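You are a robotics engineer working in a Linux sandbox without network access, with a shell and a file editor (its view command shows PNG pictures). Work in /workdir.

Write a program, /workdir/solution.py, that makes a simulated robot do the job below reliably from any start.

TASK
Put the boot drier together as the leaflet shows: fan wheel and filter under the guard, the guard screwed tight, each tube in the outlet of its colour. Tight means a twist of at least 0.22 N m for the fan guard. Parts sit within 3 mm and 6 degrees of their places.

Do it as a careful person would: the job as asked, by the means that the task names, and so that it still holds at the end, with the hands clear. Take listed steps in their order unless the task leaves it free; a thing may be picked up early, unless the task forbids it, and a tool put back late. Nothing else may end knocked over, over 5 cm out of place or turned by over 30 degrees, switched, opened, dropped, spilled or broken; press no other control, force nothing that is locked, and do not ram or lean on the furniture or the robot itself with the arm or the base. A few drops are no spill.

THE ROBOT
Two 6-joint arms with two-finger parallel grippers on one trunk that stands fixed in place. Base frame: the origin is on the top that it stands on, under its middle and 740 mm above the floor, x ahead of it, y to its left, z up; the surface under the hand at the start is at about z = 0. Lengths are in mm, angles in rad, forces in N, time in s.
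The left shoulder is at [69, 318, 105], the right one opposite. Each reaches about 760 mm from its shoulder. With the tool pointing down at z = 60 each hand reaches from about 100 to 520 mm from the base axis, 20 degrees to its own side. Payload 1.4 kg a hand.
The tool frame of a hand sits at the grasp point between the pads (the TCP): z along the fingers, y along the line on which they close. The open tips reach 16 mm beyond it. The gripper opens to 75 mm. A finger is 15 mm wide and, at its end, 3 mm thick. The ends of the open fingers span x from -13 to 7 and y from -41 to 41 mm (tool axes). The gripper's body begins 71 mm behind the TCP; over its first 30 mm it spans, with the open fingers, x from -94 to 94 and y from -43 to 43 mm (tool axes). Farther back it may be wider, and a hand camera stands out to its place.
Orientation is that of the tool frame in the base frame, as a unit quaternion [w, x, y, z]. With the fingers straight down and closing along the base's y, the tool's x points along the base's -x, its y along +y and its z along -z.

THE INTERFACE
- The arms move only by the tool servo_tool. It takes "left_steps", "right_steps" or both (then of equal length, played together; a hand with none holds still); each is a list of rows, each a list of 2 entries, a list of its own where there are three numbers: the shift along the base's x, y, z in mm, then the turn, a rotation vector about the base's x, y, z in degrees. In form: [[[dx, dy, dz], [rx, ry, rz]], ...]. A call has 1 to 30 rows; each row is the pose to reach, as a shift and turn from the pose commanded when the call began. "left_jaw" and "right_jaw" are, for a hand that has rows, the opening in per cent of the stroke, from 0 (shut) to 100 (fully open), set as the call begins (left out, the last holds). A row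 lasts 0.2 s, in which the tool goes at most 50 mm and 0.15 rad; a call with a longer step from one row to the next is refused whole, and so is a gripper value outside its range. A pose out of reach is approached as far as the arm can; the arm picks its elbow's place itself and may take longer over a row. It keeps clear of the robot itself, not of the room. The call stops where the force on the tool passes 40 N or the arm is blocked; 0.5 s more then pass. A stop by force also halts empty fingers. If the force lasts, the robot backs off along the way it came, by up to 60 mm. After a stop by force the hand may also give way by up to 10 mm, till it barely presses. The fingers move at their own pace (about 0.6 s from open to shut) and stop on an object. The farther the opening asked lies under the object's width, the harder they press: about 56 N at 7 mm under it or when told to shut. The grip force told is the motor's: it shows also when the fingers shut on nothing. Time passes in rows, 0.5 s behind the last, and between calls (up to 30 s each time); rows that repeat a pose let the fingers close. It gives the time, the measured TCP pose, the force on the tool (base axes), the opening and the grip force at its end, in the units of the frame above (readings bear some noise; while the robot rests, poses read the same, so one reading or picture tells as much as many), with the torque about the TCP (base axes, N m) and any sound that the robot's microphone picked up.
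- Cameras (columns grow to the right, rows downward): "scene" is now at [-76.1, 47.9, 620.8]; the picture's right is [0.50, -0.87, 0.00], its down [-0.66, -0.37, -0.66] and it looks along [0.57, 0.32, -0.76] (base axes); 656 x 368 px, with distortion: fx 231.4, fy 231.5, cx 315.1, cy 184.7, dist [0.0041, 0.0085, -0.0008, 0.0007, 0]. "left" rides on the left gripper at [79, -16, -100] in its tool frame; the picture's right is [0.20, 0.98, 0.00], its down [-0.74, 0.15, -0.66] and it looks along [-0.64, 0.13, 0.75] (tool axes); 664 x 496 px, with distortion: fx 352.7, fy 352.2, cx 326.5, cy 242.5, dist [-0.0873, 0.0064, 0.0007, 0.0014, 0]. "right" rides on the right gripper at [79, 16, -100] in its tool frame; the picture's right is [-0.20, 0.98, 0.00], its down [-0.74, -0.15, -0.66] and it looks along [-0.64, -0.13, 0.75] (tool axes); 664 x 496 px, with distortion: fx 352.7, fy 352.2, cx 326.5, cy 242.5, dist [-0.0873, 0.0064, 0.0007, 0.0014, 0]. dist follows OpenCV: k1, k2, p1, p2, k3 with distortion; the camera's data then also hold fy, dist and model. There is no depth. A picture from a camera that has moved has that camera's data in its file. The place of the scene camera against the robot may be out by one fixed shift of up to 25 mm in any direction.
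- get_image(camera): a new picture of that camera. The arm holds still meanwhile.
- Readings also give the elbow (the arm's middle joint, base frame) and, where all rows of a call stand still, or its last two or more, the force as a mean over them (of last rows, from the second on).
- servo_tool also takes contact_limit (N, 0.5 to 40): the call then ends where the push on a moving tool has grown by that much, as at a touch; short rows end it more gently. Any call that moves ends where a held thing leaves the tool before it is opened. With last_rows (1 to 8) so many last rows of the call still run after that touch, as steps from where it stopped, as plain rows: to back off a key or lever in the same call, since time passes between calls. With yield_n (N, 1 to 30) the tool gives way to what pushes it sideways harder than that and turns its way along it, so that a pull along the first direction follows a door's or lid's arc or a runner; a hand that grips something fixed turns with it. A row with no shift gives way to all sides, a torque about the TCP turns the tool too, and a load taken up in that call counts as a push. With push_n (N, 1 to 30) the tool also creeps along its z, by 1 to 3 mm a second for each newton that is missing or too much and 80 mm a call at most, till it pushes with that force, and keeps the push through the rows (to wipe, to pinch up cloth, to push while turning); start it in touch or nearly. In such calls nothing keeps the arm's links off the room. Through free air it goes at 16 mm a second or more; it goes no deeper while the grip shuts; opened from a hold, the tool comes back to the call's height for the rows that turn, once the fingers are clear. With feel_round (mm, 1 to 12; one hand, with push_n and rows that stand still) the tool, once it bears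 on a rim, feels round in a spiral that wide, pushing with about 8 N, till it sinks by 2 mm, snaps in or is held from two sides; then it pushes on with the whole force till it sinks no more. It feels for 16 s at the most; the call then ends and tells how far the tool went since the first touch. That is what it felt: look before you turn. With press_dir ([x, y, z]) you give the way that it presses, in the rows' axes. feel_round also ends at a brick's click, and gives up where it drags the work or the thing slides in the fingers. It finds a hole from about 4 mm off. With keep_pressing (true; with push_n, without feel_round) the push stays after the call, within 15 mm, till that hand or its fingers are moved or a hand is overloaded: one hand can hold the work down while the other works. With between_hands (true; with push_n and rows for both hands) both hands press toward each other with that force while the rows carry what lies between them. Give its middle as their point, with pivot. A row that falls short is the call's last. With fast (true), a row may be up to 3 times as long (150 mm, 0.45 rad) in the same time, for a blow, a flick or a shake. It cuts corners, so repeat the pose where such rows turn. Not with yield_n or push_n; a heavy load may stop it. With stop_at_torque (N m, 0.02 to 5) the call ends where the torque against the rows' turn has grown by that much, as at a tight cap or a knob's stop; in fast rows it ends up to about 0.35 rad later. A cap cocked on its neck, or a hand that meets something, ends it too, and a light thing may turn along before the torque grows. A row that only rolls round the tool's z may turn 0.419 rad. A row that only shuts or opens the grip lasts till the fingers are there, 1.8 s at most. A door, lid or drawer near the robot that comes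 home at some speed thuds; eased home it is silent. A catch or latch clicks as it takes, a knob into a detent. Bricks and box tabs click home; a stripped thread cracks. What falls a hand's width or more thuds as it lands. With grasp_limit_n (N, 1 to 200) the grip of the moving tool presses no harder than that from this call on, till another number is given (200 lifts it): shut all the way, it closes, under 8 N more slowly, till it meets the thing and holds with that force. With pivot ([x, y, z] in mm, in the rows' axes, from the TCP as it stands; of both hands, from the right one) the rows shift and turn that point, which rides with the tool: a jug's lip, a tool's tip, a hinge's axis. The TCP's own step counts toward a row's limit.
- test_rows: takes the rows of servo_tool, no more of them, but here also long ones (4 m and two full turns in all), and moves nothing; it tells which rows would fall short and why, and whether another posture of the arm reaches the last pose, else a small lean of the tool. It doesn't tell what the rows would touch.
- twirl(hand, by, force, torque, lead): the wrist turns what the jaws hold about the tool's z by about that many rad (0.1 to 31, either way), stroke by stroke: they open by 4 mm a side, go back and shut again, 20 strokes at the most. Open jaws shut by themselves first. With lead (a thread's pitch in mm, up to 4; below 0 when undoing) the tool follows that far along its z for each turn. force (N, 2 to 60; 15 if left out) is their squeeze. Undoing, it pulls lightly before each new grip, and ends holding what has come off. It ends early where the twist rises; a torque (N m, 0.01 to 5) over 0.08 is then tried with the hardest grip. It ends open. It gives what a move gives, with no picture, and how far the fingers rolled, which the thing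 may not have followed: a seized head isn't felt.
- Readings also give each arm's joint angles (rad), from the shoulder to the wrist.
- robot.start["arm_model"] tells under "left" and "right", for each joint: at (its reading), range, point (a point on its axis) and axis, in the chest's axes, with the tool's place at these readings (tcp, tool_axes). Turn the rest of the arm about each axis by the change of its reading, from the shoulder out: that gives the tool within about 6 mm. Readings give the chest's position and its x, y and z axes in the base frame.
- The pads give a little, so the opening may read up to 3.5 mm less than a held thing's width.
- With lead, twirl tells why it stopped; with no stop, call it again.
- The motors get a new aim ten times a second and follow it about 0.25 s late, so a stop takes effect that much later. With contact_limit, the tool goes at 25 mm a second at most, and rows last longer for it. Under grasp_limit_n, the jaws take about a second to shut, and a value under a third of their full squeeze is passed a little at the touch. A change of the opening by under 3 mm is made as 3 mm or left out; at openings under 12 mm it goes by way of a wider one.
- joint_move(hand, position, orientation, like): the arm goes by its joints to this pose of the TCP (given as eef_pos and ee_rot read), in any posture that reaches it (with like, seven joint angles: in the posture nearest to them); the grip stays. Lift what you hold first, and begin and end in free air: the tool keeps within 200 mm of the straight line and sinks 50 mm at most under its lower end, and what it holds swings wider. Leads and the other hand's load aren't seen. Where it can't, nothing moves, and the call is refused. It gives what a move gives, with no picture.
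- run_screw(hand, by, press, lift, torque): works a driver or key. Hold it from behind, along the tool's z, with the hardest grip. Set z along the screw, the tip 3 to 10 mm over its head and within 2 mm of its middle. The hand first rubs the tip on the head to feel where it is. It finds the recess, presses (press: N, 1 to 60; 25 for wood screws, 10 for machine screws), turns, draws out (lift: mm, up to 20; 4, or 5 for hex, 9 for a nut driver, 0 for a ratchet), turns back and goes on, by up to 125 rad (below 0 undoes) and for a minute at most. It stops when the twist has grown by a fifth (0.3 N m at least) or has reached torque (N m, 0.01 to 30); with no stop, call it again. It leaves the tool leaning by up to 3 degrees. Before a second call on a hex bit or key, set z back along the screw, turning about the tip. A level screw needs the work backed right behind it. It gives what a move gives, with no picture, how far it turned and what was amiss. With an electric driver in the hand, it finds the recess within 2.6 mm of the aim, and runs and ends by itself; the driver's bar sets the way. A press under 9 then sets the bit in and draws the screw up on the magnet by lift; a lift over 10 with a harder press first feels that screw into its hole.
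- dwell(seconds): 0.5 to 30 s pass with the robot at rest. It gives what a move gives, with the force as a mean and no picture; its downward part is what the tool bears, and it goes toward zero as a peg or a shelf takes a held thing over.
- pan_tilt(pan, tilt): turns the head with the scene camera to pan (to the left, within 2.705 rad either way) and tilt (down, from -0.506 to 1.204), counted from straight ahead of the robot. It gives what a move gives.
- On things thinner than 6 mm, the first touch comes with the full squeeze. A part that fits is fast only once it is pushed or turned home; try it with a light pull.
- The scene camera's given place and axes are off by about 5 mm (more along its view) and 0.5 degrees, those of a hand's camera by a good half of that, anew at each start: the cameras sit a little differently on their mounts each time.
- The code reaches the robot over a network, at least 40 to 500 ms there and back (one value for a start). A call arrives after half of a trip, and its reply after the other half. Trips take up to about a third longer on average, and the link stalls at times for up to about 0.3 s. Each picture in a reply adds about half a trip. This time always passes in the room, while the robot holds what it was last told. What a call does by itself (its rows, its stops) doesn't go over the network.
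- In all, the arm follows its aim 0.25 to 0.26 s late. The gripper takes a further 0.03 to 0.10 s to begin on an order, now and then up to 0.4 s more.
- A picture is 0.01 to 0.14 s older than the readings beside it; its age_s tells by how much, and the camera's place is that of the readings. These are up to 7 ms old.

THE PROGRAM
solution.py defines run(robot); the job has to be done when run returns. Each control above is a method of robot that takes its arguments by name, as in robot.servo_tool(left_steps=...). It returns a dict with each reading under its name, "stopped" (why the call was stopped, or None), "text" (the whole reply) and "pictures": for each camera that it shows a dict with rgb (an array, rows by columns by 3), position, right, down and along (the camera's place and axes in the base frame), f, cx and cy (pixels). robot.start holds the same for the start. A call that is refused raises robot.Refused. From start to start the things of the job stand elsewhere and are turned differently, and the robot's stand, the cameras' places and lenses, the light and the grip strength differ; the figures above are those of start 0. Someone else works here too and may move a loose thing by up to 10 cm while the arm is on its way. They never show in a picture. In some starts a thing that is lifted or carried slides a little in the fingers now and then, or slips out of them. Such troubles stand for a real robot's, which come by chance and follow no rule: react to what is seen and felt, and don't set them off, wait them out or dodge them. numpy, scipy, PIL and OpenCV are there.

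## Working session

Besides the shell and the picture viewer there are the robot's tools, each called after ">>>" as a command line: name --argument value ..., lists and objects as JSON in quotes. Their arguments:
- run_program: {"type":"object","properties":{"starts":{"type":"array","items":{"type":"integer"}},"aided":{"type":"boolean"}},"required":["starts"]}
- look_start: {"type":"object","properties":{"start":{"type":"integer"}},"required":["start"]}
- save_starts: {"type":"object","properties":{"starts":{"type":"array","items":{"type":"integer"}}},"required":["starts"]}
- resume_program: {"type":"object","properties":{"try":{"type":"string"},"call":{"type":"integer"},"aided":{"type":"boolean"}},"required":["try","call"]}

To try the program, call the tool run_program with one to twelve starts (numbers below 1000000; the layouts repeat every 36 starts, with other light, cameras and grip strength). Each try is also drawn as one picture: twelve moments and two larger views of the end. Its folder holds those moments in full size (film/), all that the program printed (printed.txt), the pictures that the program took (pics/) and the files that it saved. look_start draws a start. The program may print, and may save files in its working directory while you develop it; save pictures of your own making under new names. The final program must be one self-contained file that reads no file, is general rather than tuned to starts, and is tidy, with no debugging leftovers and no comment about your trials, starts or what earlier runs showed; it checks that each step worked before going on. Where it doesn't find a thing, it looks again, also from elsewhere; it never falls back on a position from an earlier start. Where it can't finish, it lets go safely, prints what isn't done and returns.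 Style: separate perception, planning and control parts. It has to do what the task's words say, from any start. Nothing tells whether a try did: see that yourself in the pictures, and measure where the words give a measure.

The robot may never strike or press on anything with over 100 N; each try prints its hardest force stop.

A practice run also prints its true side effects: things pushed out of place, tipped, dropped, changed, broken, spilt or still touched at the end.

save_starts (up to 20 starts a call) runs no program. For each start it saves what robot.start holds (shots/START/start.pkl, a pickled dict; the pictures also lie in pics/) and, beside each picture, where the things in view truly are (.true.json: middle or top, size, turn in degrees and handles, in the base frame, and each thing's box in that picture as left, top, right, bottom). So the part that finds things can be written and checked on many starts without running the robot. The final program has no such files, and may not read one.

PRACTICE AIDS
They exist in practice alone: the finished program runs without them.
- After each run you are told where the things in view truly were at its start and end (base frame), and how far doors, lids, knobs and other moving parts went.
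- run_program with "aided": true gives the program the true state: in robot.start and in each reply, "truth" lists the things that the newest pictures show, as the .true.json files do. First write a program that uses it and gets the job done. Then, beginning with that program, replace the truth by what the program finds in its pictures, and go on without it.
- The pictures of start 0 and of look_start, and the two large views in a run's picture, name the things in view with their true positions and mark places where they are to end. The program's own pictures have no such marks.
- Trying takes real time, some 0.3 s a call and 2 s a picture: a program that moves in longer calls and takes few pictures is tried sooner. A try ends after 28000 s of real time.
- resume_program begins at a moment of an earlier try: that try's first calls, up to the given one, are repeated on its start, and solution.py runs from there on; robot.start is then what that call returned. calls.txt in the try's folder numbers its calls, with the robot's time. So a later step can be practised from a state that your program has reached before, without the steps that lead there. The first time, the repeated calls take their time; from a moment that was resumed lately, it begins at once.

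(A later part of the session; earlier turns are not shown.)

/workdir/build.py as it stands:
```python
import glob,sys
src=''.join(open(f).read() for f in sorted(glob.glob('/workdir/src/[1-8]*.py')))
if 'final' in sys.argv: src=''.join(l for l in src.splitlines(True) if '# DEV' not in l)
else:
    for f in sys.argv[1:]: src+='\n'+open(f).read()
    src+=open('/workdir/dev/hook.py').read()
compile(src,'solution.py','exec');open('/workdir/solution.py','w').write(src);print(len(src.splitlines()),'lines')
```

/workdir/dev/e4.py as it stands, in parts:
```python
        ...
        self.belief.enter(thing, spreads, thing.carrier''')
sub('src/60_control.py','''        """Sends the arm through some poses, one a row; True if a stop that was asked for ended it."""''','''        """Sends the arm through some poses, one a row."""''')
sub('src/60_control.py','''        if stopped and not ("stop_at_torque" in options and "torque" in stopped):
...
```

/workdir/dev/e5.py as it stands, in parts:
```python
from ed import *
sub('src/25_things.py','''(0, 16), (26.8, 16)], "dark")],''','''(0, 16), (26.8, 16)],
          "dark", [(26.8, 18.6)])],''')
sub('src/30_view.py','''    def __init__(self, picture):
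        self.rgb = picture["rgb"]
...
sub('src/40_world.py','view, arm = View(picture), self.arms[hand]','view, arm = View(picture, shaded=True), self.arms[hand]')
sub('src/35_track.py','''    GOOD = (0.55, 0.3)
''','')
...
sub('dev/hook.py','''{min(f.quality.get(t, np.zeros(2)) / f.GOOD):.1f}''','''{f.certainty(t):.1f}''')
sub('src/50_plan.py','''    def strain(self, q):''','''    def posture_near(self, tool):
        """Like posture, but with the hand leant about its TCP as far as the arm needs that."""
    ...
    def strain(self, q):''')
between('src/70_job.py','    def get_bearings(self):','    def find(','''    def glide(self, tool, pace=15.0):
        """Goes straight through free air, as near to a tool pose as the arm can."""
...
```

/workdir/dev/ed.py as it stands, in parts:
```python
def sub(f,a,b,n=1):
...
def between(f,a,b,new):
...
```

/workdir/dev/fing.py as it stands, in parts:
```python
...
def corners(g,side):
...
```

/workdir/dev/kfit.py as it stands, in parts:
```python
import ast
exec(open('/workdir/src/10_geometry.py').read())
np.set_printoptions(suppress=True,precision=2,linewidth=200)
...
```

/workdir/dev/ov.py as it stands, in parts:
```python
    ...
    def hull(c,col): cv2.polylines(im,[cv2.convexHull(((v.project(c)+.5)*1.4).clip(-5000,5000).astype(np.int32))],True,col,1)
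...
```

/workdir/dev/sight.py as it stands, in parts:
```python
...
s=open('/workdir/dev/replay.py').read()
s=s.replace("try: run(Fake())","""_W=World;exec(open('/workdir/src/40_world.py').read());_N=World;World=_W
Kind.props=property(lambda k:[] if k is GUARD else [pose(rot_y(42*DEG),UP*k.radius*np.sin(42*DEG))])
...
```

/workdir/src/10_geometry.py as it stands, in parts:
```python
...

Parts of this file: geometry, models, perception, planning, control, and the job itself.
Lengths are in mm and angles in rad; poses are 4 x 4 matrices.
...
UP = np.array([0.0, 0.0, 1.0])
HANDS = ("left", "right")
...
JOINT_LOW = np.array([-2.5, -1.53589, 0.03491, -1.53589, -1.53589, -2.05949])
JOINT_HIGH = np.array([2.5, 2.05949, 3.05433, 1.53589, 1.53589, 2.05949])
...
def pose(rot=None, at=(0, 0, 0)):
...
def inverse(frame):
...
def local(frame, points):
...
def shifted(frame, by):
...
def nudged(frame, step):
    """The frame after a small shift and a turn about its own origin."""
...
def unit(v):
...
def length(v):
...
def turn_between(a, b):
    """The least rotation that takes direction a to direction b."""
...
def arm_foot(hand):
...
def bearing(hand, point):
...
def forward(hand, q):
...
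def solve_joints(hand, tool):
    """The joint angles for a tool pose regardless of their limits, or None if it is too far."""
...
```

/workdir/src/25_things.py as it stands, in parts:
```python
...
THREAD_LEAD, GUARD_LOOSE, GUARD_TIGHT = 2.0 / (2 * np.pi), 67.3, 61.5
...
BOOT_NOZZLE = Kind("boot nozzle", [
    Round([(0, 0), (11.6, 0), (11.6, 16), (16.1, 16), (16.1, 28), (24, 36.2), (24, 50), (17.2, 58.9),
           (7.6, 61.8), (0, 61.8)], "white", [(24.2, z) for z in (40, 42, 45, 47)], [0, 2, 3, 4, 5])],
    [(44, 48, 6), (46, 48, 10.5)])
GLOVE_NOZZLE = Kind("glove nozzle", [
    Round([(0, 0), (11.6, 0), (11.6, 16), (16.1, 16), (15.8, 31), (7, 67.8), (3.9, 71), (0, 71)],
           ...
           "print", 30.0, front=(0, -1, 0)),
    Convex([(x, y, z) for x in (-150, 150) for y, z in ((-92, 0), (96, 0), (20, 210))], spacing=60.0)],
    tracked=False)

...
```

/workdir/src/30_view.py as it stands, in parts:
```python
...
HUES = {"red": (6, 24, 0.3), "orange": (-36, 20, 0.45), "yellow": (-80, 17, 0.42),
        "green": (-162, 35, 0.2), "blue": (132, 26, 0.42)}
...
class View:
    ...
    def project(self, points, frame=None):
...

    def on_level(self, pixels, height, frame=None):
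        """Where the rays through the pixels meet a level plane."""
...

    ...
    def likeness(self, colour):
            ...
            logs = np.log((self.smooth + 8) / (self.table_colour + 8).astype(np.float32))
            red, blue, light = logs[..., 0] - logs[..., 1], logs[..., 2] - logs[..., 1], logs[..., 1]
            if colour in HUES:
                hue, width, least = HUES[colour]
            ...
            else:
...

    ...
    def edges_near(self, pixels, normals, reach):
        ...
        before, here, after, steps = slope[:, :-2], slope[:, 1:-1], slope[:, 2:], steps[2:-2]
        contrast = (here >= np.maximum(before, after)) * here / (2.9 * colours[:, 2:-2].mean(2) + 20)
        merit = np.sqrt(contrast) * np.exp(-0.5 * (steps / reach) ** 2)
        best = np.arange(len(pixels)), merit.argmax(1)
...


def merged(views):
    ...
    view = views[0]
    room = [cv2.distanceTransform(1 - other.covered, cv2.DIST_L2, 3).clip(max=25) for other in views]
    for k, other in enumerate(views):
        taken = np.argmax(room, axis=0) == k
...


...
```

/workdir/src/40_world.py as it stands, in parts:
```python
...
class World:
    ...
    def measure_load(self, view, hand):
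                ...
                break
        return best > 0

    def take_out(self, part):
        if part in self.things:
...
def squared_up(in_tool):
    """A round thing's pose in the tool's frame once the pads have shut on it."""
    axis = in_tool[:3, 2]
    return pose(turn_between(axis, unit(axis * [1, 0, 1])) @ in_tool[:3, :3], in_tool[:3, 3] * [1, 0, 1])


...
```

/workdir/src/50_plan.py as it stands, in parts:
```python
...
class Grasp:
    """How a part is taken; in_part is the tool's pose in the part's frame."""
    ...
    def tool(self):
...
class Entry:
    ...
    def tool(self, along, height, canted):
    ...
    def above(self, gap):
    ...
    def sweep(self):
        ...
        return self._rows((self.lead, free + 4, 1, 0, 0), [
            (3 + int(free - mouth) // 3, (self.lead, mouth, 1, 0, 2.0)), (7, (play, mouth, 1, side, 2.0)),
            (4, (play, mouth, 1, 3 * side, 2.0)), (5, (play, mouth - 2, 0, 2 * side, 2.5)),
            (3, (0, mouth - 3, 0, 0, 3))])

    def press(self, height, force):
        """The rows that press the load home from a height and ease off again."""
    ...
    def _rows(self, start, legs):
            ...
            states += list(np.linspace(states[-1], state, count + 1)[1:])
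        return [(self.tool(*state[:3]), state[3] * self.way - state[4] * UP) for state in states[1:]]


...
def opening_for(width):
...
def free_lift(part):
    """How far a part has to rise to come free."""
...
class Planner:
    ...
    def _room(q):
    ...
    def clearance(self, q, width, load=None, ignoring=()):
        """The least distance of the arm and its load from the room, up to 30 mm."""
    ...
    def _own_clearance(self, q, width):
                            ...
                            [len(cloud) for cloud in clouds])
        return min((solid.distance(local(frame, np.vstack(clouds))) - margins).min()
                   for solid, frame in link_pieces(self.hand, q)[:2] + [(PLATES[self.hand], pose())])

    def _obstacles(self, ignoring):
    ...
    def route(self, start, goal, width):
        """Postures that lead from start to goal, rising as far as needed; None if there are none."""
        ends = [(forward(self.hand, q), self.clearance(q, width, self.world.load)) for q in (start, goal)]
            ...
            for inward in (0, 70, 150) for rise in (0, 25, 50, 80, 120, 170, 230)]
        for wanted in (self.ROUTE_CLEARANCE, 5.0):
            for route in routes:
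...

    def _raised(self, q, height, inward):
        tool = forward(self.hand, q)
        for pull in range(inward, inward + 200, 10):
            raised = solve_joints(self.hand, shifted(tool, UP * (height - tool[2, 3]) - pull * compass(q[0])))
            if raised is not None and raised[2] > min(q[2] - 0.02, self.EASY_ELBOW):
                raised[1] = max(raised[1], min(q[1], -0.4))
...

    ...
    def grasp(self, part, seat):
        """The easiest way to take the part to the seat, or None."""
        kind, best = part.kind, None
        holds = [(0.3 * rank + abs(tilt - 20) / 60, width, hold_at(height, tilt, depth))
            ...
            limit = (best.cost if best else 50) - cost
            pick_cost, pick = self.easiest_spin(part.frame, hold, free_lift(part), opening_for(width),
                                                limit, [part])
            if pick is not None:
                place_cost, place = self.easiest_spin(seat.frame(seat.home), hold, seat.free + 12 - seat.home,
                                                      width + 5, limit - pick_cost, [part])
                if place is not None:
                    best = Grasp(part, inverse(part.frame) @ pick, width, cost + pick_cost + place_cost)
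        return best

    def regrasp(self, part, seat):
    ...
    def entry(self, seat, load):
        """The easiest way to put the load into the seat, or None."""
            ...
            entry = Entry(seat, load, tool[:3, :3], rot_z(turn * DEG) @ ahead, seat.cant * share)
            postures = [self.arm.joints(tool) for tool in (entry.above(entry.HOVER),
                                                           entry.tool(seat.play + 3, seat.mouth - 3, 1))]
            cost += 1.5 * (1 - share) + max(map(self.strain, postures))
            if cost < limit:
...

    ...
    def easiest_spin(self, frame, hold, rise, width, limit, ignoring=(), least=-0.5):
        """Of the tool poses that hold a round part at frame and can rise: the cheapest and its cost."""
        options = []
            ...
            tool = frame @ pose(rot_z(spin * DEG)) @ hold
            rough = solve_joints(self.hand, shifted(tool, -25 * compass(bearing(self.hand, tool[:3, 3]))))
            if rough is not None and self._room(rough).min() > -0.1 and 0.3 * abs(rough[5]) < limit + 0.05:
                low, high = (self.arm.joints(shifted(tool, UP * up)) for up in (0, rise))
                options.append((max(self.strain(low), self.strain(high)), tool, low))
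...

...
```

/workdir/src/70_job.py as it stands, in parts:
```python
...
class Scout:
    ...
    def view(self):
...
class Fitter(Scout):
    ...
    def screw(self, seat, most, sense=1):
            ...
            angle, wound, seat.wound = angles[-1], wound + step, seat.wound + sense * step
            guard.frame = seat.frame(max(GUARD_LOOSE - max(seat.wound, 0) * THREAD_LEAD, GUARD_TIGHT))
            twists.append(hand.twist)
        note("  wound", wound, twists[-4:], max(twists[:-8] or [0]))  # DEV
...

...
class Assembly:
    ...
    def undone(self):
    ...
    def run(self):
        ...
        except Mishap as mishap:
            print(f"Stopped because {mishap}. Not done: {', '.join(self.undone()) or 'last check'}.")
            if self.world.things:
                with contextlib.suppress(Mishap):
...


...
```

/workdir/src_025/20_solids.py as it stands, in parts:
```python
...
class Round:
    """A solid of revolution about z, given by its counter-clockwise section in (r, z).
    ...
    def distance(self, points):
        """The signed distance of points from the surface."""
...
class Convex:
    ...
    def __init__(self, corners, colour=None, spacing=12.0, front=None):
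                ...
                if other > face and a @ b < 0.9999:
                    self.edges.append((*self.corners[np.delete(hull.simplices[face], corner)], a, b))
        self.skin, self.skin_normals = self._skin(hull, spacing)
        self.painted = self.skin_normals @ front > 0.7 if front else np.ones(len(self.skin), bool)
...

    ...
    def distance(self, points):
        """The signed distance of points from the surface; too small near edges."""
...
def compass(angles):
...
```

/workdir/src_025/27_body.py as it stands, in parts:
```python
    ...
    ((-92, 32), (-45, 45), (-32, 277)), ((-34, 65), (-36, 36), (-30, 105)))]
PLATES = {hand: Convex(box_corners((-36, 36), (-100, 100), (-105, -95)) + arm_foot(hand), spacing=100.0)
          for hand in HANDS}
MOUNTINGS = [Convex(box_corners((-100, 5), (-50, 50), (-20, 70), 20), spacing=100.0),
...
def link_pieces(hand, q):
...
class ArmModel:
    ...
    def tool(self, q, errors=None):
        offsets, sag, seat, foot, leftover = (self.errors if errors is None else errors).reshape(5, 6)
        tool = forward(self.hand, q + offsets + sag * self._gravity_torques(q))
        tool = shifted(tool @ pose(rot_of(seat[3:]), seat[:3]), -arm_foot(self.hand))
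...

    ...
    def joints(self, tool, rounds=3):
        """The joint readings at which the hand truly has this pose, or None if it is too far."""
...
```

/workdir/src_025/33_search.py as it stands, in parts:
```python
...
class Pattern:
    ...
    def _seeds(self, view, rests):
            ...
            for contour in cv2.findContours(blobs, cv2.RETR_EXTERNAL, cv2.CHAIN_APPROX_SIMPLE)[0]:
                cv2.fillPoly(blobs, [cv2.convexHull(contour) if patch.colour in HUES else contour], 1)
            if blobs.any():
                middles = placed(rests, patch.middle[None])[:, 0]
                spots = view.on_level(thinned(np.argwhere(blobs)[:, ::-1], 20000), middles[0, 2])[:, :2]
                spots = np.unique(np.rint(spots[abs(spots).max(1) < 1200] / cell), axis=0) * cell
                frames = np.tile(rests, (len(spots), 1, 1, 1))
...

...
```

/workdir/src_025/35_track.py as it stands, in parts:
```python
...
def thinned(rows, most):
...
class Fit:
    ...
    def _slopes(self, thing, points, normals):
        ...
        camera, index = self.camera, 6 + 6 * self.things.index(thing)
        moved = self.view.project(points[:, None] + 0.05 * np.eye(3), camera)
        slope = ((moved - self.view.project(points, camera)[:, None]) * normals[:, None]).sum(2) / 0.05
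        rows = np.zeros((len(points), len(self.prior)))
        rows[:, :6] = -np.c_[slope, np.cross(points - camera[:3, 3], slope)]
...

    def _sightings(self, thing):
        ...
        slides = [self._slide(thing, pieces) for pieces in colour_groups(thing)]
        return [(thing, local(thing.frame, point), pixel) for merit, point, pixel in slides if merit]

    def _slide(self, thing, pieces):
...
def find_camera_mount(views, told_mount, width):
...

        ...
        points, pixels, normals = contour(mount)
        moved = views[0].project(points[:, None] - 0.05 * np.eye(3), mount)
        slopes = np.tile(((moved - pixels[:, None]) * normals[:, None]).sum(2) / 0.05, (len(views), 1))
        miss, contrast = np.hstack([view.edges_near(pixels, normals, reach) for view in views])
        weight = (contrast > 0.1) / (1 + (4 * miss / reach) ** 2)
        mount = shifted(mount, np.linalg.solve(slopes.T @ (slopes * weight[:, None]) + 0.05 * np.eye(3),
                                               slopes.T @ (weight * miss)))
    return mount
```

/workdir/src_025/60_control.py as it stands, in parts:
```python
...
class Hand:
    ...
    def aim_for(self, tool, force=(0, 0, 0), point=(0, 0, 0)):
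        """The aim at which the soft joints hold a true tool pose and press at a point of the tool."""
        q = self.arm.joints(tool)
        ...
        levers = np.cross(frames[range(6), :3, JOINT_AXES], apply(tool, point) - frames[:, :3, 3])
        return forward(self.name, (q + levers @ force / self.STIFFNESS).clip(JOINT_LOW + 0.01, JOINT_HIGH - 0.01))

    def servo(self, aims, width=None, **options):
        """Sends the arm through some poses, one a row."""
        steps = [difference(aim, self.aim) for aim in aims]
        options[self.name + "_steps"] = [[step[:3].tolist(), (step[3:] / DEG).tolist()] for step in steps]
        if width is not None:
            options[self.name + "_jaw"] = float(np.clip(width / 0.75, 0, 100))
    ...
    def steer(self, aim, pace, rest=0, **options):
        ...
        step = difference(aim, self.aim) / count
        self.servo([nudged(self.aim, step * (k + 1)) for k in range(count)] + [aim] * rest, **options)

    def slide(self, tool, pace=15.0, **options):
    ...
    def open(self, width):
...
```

```bash
cd /workdir && cat > dev/e.py <<'E'
from ed import *
sub('10_geometry.py','Parts of this file: geometry, models, perception, planning, control, and the job itself.','Parts of this file: geometry, models, perception, planning, control, skills, and the job itself.')
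sub('20_solids.py','''                    self.edges.append((*self.corners[np.delete(hull.simplices[face], corner)], a, b))
''','''                    ends = self.corners[np.delete(hull.simplices[face], corner)]
                    self.edges.append((*ends, a, b))
''')
sub('25_things.py','''    Round([(0, 0), (11.6, 0), (11.6, 16), (16.1, 16), (16.1, 28), (24, 36.2), (24, 50), (17.2, 58.9),
           (7.6, 61.8), (0, 61.8)], "white", [(24.2, z) for z in (40, 42, 45, 47)], [0, 2, 3, 4, 5])],
''','''    Round([(0, 0), (11.6, 0), (11.6, 16), (16.1, 16), (16.1, 28), (24, 36.2), (24, 50),
           (17.2, 58.9), (7.6, 61.8), (0, 61.8)],
          "white", [(24.2, z) for z in (40, 42, 45, 47)], [0, 2, 3, 4, 5])],
''')
sub('25_things.py','''(20, 210))], spacing=60.0)],''','''(20, 210))],
           spacing=60.0)],''')
sub('27_body.py','''+ arm_foot(hand), spacing=100.0)
          for hand in HANDS}''','''+ arm_foot(hand),
                       spacing=100.0) for hand in HANDS}''')
sub('27_body.py','''        offsets, sag, seat, foot, leftover = (self.errors if errors is None else errors).reshape(5, 6)
''','''        errors = self.errors if errors is None else errors
        offsets, sag, seat, foot, leftover = errors.reshape(5, 6)
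''')
sub('30_view.py','''            red, blue, light = logs[..., 0] - logs[..., 1], logs[..., 2] - logs[..., 1], logs[..., 1]
''','''            light = logs[..., 1]
            red, blue = logs[..., 0] - light, logs[..., 2] - light
''')
sub('30_view.py','''        contrast = (here >= np.maximum(before, after)) * here / (2.9 * colours[:, 2:-2].mean(2) + 20)
''','''        peaks = here * (here >= np.maximum(before, after))
        contrast = peaks / (2.9 * colours[:, 2:-2].mean(2) + 20)
''')
sub('30_view.py','''.clip(max=25) for other in views]''','''.clip(max=25)
            for other in views]''')
sub('33_search.py','''                cv2.fillPoly(blobs, [cv2.convexHull(contour) if patch.colour in HUES else contour], 1)
''','''                border = cv2.convexHull(contour) if patch.colour in HUES else contour
                cv2.fillPoly(blobs, [border], 1)
''')
sub('33_search.py','''                spots = view.on_level(thinned(np.argwhere(blobs)[:, ::-1], 20000), middles[0, 2])[:, :2]
''','''                pixels = thinned(np.argwhere(blobs)[:, ::-1], 20000)
                spots = view.on_level(pixels, middles[0, 2])[:, :2]
''')
sub('30_view.py','''    def on_level(self, pixels, height, frame=None):''','''    def slopes(self, points, normals, frame):
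        """How far the points' pixels move along their normals as the points move along x, y, z."""
        moved = self.project(points[:, None] + 0.05 * np.eye(3), frame)
        return ((moved - self.project(points, frame)[:, None]) * normals[:, None]).sum(2) / 0.05

    def on_level(self, pixels, height, frame=None):''')
sub('35_track.py','''        moved = self.view.project(points[:, None] + 0.05 * np.eye(3), camera)
        slope = ((moved - self.view.project(points, camera)[:, None]) * normals[:, None]).sum(2) / 0.05
''','''        slope = self.view.slopes(points, normals, camera)
''')
sub('35_track.py','''pixel) for merit, point, pixel in slides if merit]''','''pixel)
                for merit, point, pixel in slides if merit]''')
sub('35_track.py','''        moved = views[0].project(points[:, None] - 0.05 * np.eye(3), mount)
        slopes = np.tile(((moved - pixels[:, None]) * normals[:, None]).sum(2) / 0.05, (len(views), 1))
''','''        slopes = np.tile(-views[0].slopes(points, normals, mount), (len(views), 1))
''')
sub('35_track.py','''        mount = shifted(mount, np.linalg.solve(slopes.T @ (slopes * weight[:, None]) + 0.05 * np.eye(3),
                                               slopes.T @ (weight * miss)))
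''','''        information = slopes.T @ (slopes * weight[:, None]) + 0.05 * np.eye(3)
        mount = shifted(mount, np.linalg.solve(information, slopes.T @ (weight * miss)))
''')
sub('40_world.py','''    axis = in_tool[:3, 2]
    return pose(turn_between(axis, unit(axis * [1, 0, 1])) @ in_tool[:3, :3], in_tool[:3, 3] * [1, 0, 1])
''','''    axis, foot = in_tool[:3, 2], in_tool[:3, 3]
    return pose(turn_between(axis, unit(axis * [1, 0, 1])) @ in_tool[:3, :3], foot * [1, 0, 1])
''')
sub('50_plan.py','''2.0)), (7, (play, mouth, 1, side, 2.0)),
            (4, (play, mouth, 1, 3 * side, 2.0)), (5, (play, mouth - 2, 0, 2 * side, 2.5)),
''','''2.0)),
            (7, (play, mouth, 1, side, 2.0)),
            (4, (play, mouth, 1, 3 * side, 2.0)),
            (5, (play, mouth - 2, 0, 2 * side, 2.5)),
''')
sub('50_plan.py','''        return [(self.tool(*state[:3]), state[3] * self.way - state[4] * UP) for state in states[1:]]
''','''        return [(self.tool(along, height, canted), ahead * self.way - down * UP)
                for along, height, canted, ahead, down in states[1:]]
''')
sub('50_plan.py','''        return min((solid.distance(local(frame, np.vstack(clouds))) - margins).min()
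                   for solid, frame in link_pieces(self.hand, q)[:2] + [(PLATES[self.hand], pose())])
''','''        own = link_pieces(self.hand, q)[:2] + [(PLATES[self.hand], pose())]
        return min((solid.distance(local(frame, np.vstack(clouds))) - margins).min()
                   for solid, frame in own)
''')
between('50_plan.py','''        """Postures that lead from start''','''        for wanted in (self.ROUTE''','''        """Postures that lead from start to goal, rising as far as needed, or None."""
        ends = [(forward(self.hand, q)[:3, 3], self.clearance(q, width, self.world.load))
                for q in (start, goal)]
        top = max(end[2] for end, _ in ends)
        routes = [[start, goal]] + [
            [start, *(self._raised(q, top + rise, inward) for q in (start, goal)), goal]
            for inward in (0, 70, 150) for rise in (0, 25, 50, 80, 120, 170, 230)]
''')
sub('50_plan.py','''            raised = solve_joints(self.hand, shifted(tool, UP * (height - tool[2, 3]) - pull * compass(q[0])))
''','''            shift = UP * (height - tool[2, 3]) - pull * compass(q[0])
            raised = solve_joints(self.hand, shifted(tool, shift))
''')
sub('50_plan.py','''            tool = forward(self.hand, q)
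            needed = min(wanted, *(have - 1.5 + 0.12 * length(tool[:3, 3] - end[:3, 3]) for end, have in ends))
''','''            tcp = forward(self.hand, q)[:3, 3]
            needed = min(wanted, *(have - 1.5 + 0.12 * length(tcp - end) for end, have in ends))
''')
between('50_plan.py','''            pick_cost, pick = self.easiest_spin''','''        return best

    def regrasp''','''            pick_cost, pick = self.easiest_spin(
                part.frame, hold, free_lift(part), opening_for(width), limit, [part])
            if pick is not None:
                place_cost, place = self.easiest_spin(
                    home, hold, seat.free + 12 - seat.home, width + 5, limit - pick_cost, [part])
                if place is not None:
                    total = cost + pick_cost + place_cost
                    best = Grasp(part, inverse(part.frame) @ pick, width, total)
''')
sub('50_plan.py','kind, best = part.kind, None','kind, home, best = part.kind, seat.frame(seat.home), None')
sub('50_plan.py','''            postures = [self.arm.joints(tool) for tool in (entry.above(entry.HOVER),
                                                           entry.tool(seat.play + 3, seat.mouth - 3, 1))]
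''','''            ends = entry.above(entry.HOVER), entry.tool(seat.play + 3, seat.mouth - 3, 1)
            postures = [self.arm.joints(end) for end in ends]
''')
sub('50_plan.py','''"""Of the tool poses that hold a round part at frame and can rise: the cheapest and its cost."""''','''"""The cheapest tool pose that holds a round part at frame and can rise: (cost, pose)."""''')
sub('50_plan.py','''            rough = solve_joints(self.hand, shifted(tool, -25 * compass(bearing(self.hand, tool[:3, 3]))))
            if rough is not None and self._room(rough).min() > -0.1 and 0.3 * abs(rough[5]) < limit + 0.05:
''','''            nearer = shifted(tool, -25 * compass(bearing(self.hand, tool[:3, 3])))
            rough = solve_joints(self.hand, nearer)
            if (rough is not None and self._room(rough).min() > -0.1
                    and 0.3 * abs(rough[5]) < limit + 0.05):
''')
sub('60_control.py','''"""The aim at which the soft joints hold a true tool pose and press at a point of the tool."""''','''"""The aim at which the soft joints hold a true tool pose and press at a point of it."""''')
sub('60_control.py','''        return forward(self.name, (q + levers @ force / self.STIFFNESS).clip(JOINT_LOW + 0.01, JOINT_HIGH - 0.01))
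''','''        pressing = q + levers @ force / self.STIFFNESS
        return forward(self.name, pressing.clip(JOINT_LOW + 0.01, JOINT_HIGH - 0.01))
''')
sub('60_control.py','''.tolist()] for step in steps]''','''.tolist()]
                                         for step in steps]''')
sub('60_control.py','''        self.servo([nudged(self.aim, step * (k + 1)) for k in range(count)] + [aim] * rest, **options)
''','''        aims = [nudged(self.aim, step * (k + 1)) for k in range(count)]
        self.servo(aims + [aim] * rest, **options)
''')
sub('70_job.py','''            guard.frame = seat.frame(max(GUARD_LOOSE - max(seat.wound, 0) * THREAD_LEAD, GUARD_TIGHT))
''','''            height = np.clip(GUARD_LOOSE - seat.wound * THREAD_LEAD, GUARD_TIGHT, GUARD_LOOSE)
            guard.frame = seat.frame(height)
''')
sub('70_job.py','''            print(f"Stopped because {mishap}. Not done: {', '.join(self.undone()) or 'last check'}.")
''','''            undone = ", ".join(self.undone()) or "the last check"
            print(f"Stopped because {mishap}. Not done: {undone}.")
''')
E
cd dev && python e.py && cd .. && python build.py final && awk 'length>100' solution.py; python - <<'E'
import ast,re,builtins
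s=open('/workdir/solution.py').read();t=ast.parse(s)
defs=[n.name for n in ast.walk(t) if isinstance(n,(ast.FunctionDef,ast.ClassDef))]+[x.id for n in t.body if isinstance(n,ast.Assign) for x in ast.walk(n) if isinstance(x,ast.Name) and isinstance(x.ctx,ast.Store)]
print('unused',[d for d in defs if len(re.findall(r'\b'+d+r'\b',s))<2])
stored={n.id for n in ast.walk(t) if isinstance(n,ast.Name) and isinstance(n.ctx,ast.Store)}|{a.arg for a in ast.walk(t) if isinstance(a,ast.arg)}|set(defs)|set(dir(builtins))
print('undef',{n.id for n in ast.walk(t) if isinstance(n,ast.Name)}-stored)
print('blank3',len(re.findall(r'\n\n\n\n',s)))
E
python build.py
```

```text
2453 lines
unused []
undef {'Rotation', 'refusal', 'copy', 'contextlib', 'functools', 'ConvexHull', 'cdist', 'itertools', 'np', 'cv2', 'mishap'}
blank3 2
2557 lines
```

```bash
cd /workdir && sed -i "s/^compile(src/import re;src=re.sub(r'\\\\n{4,}','\\\\n\\\\n\\\\n',src)\ncompile(src/" build.py && python build.py
```

```text
2555 lines
```

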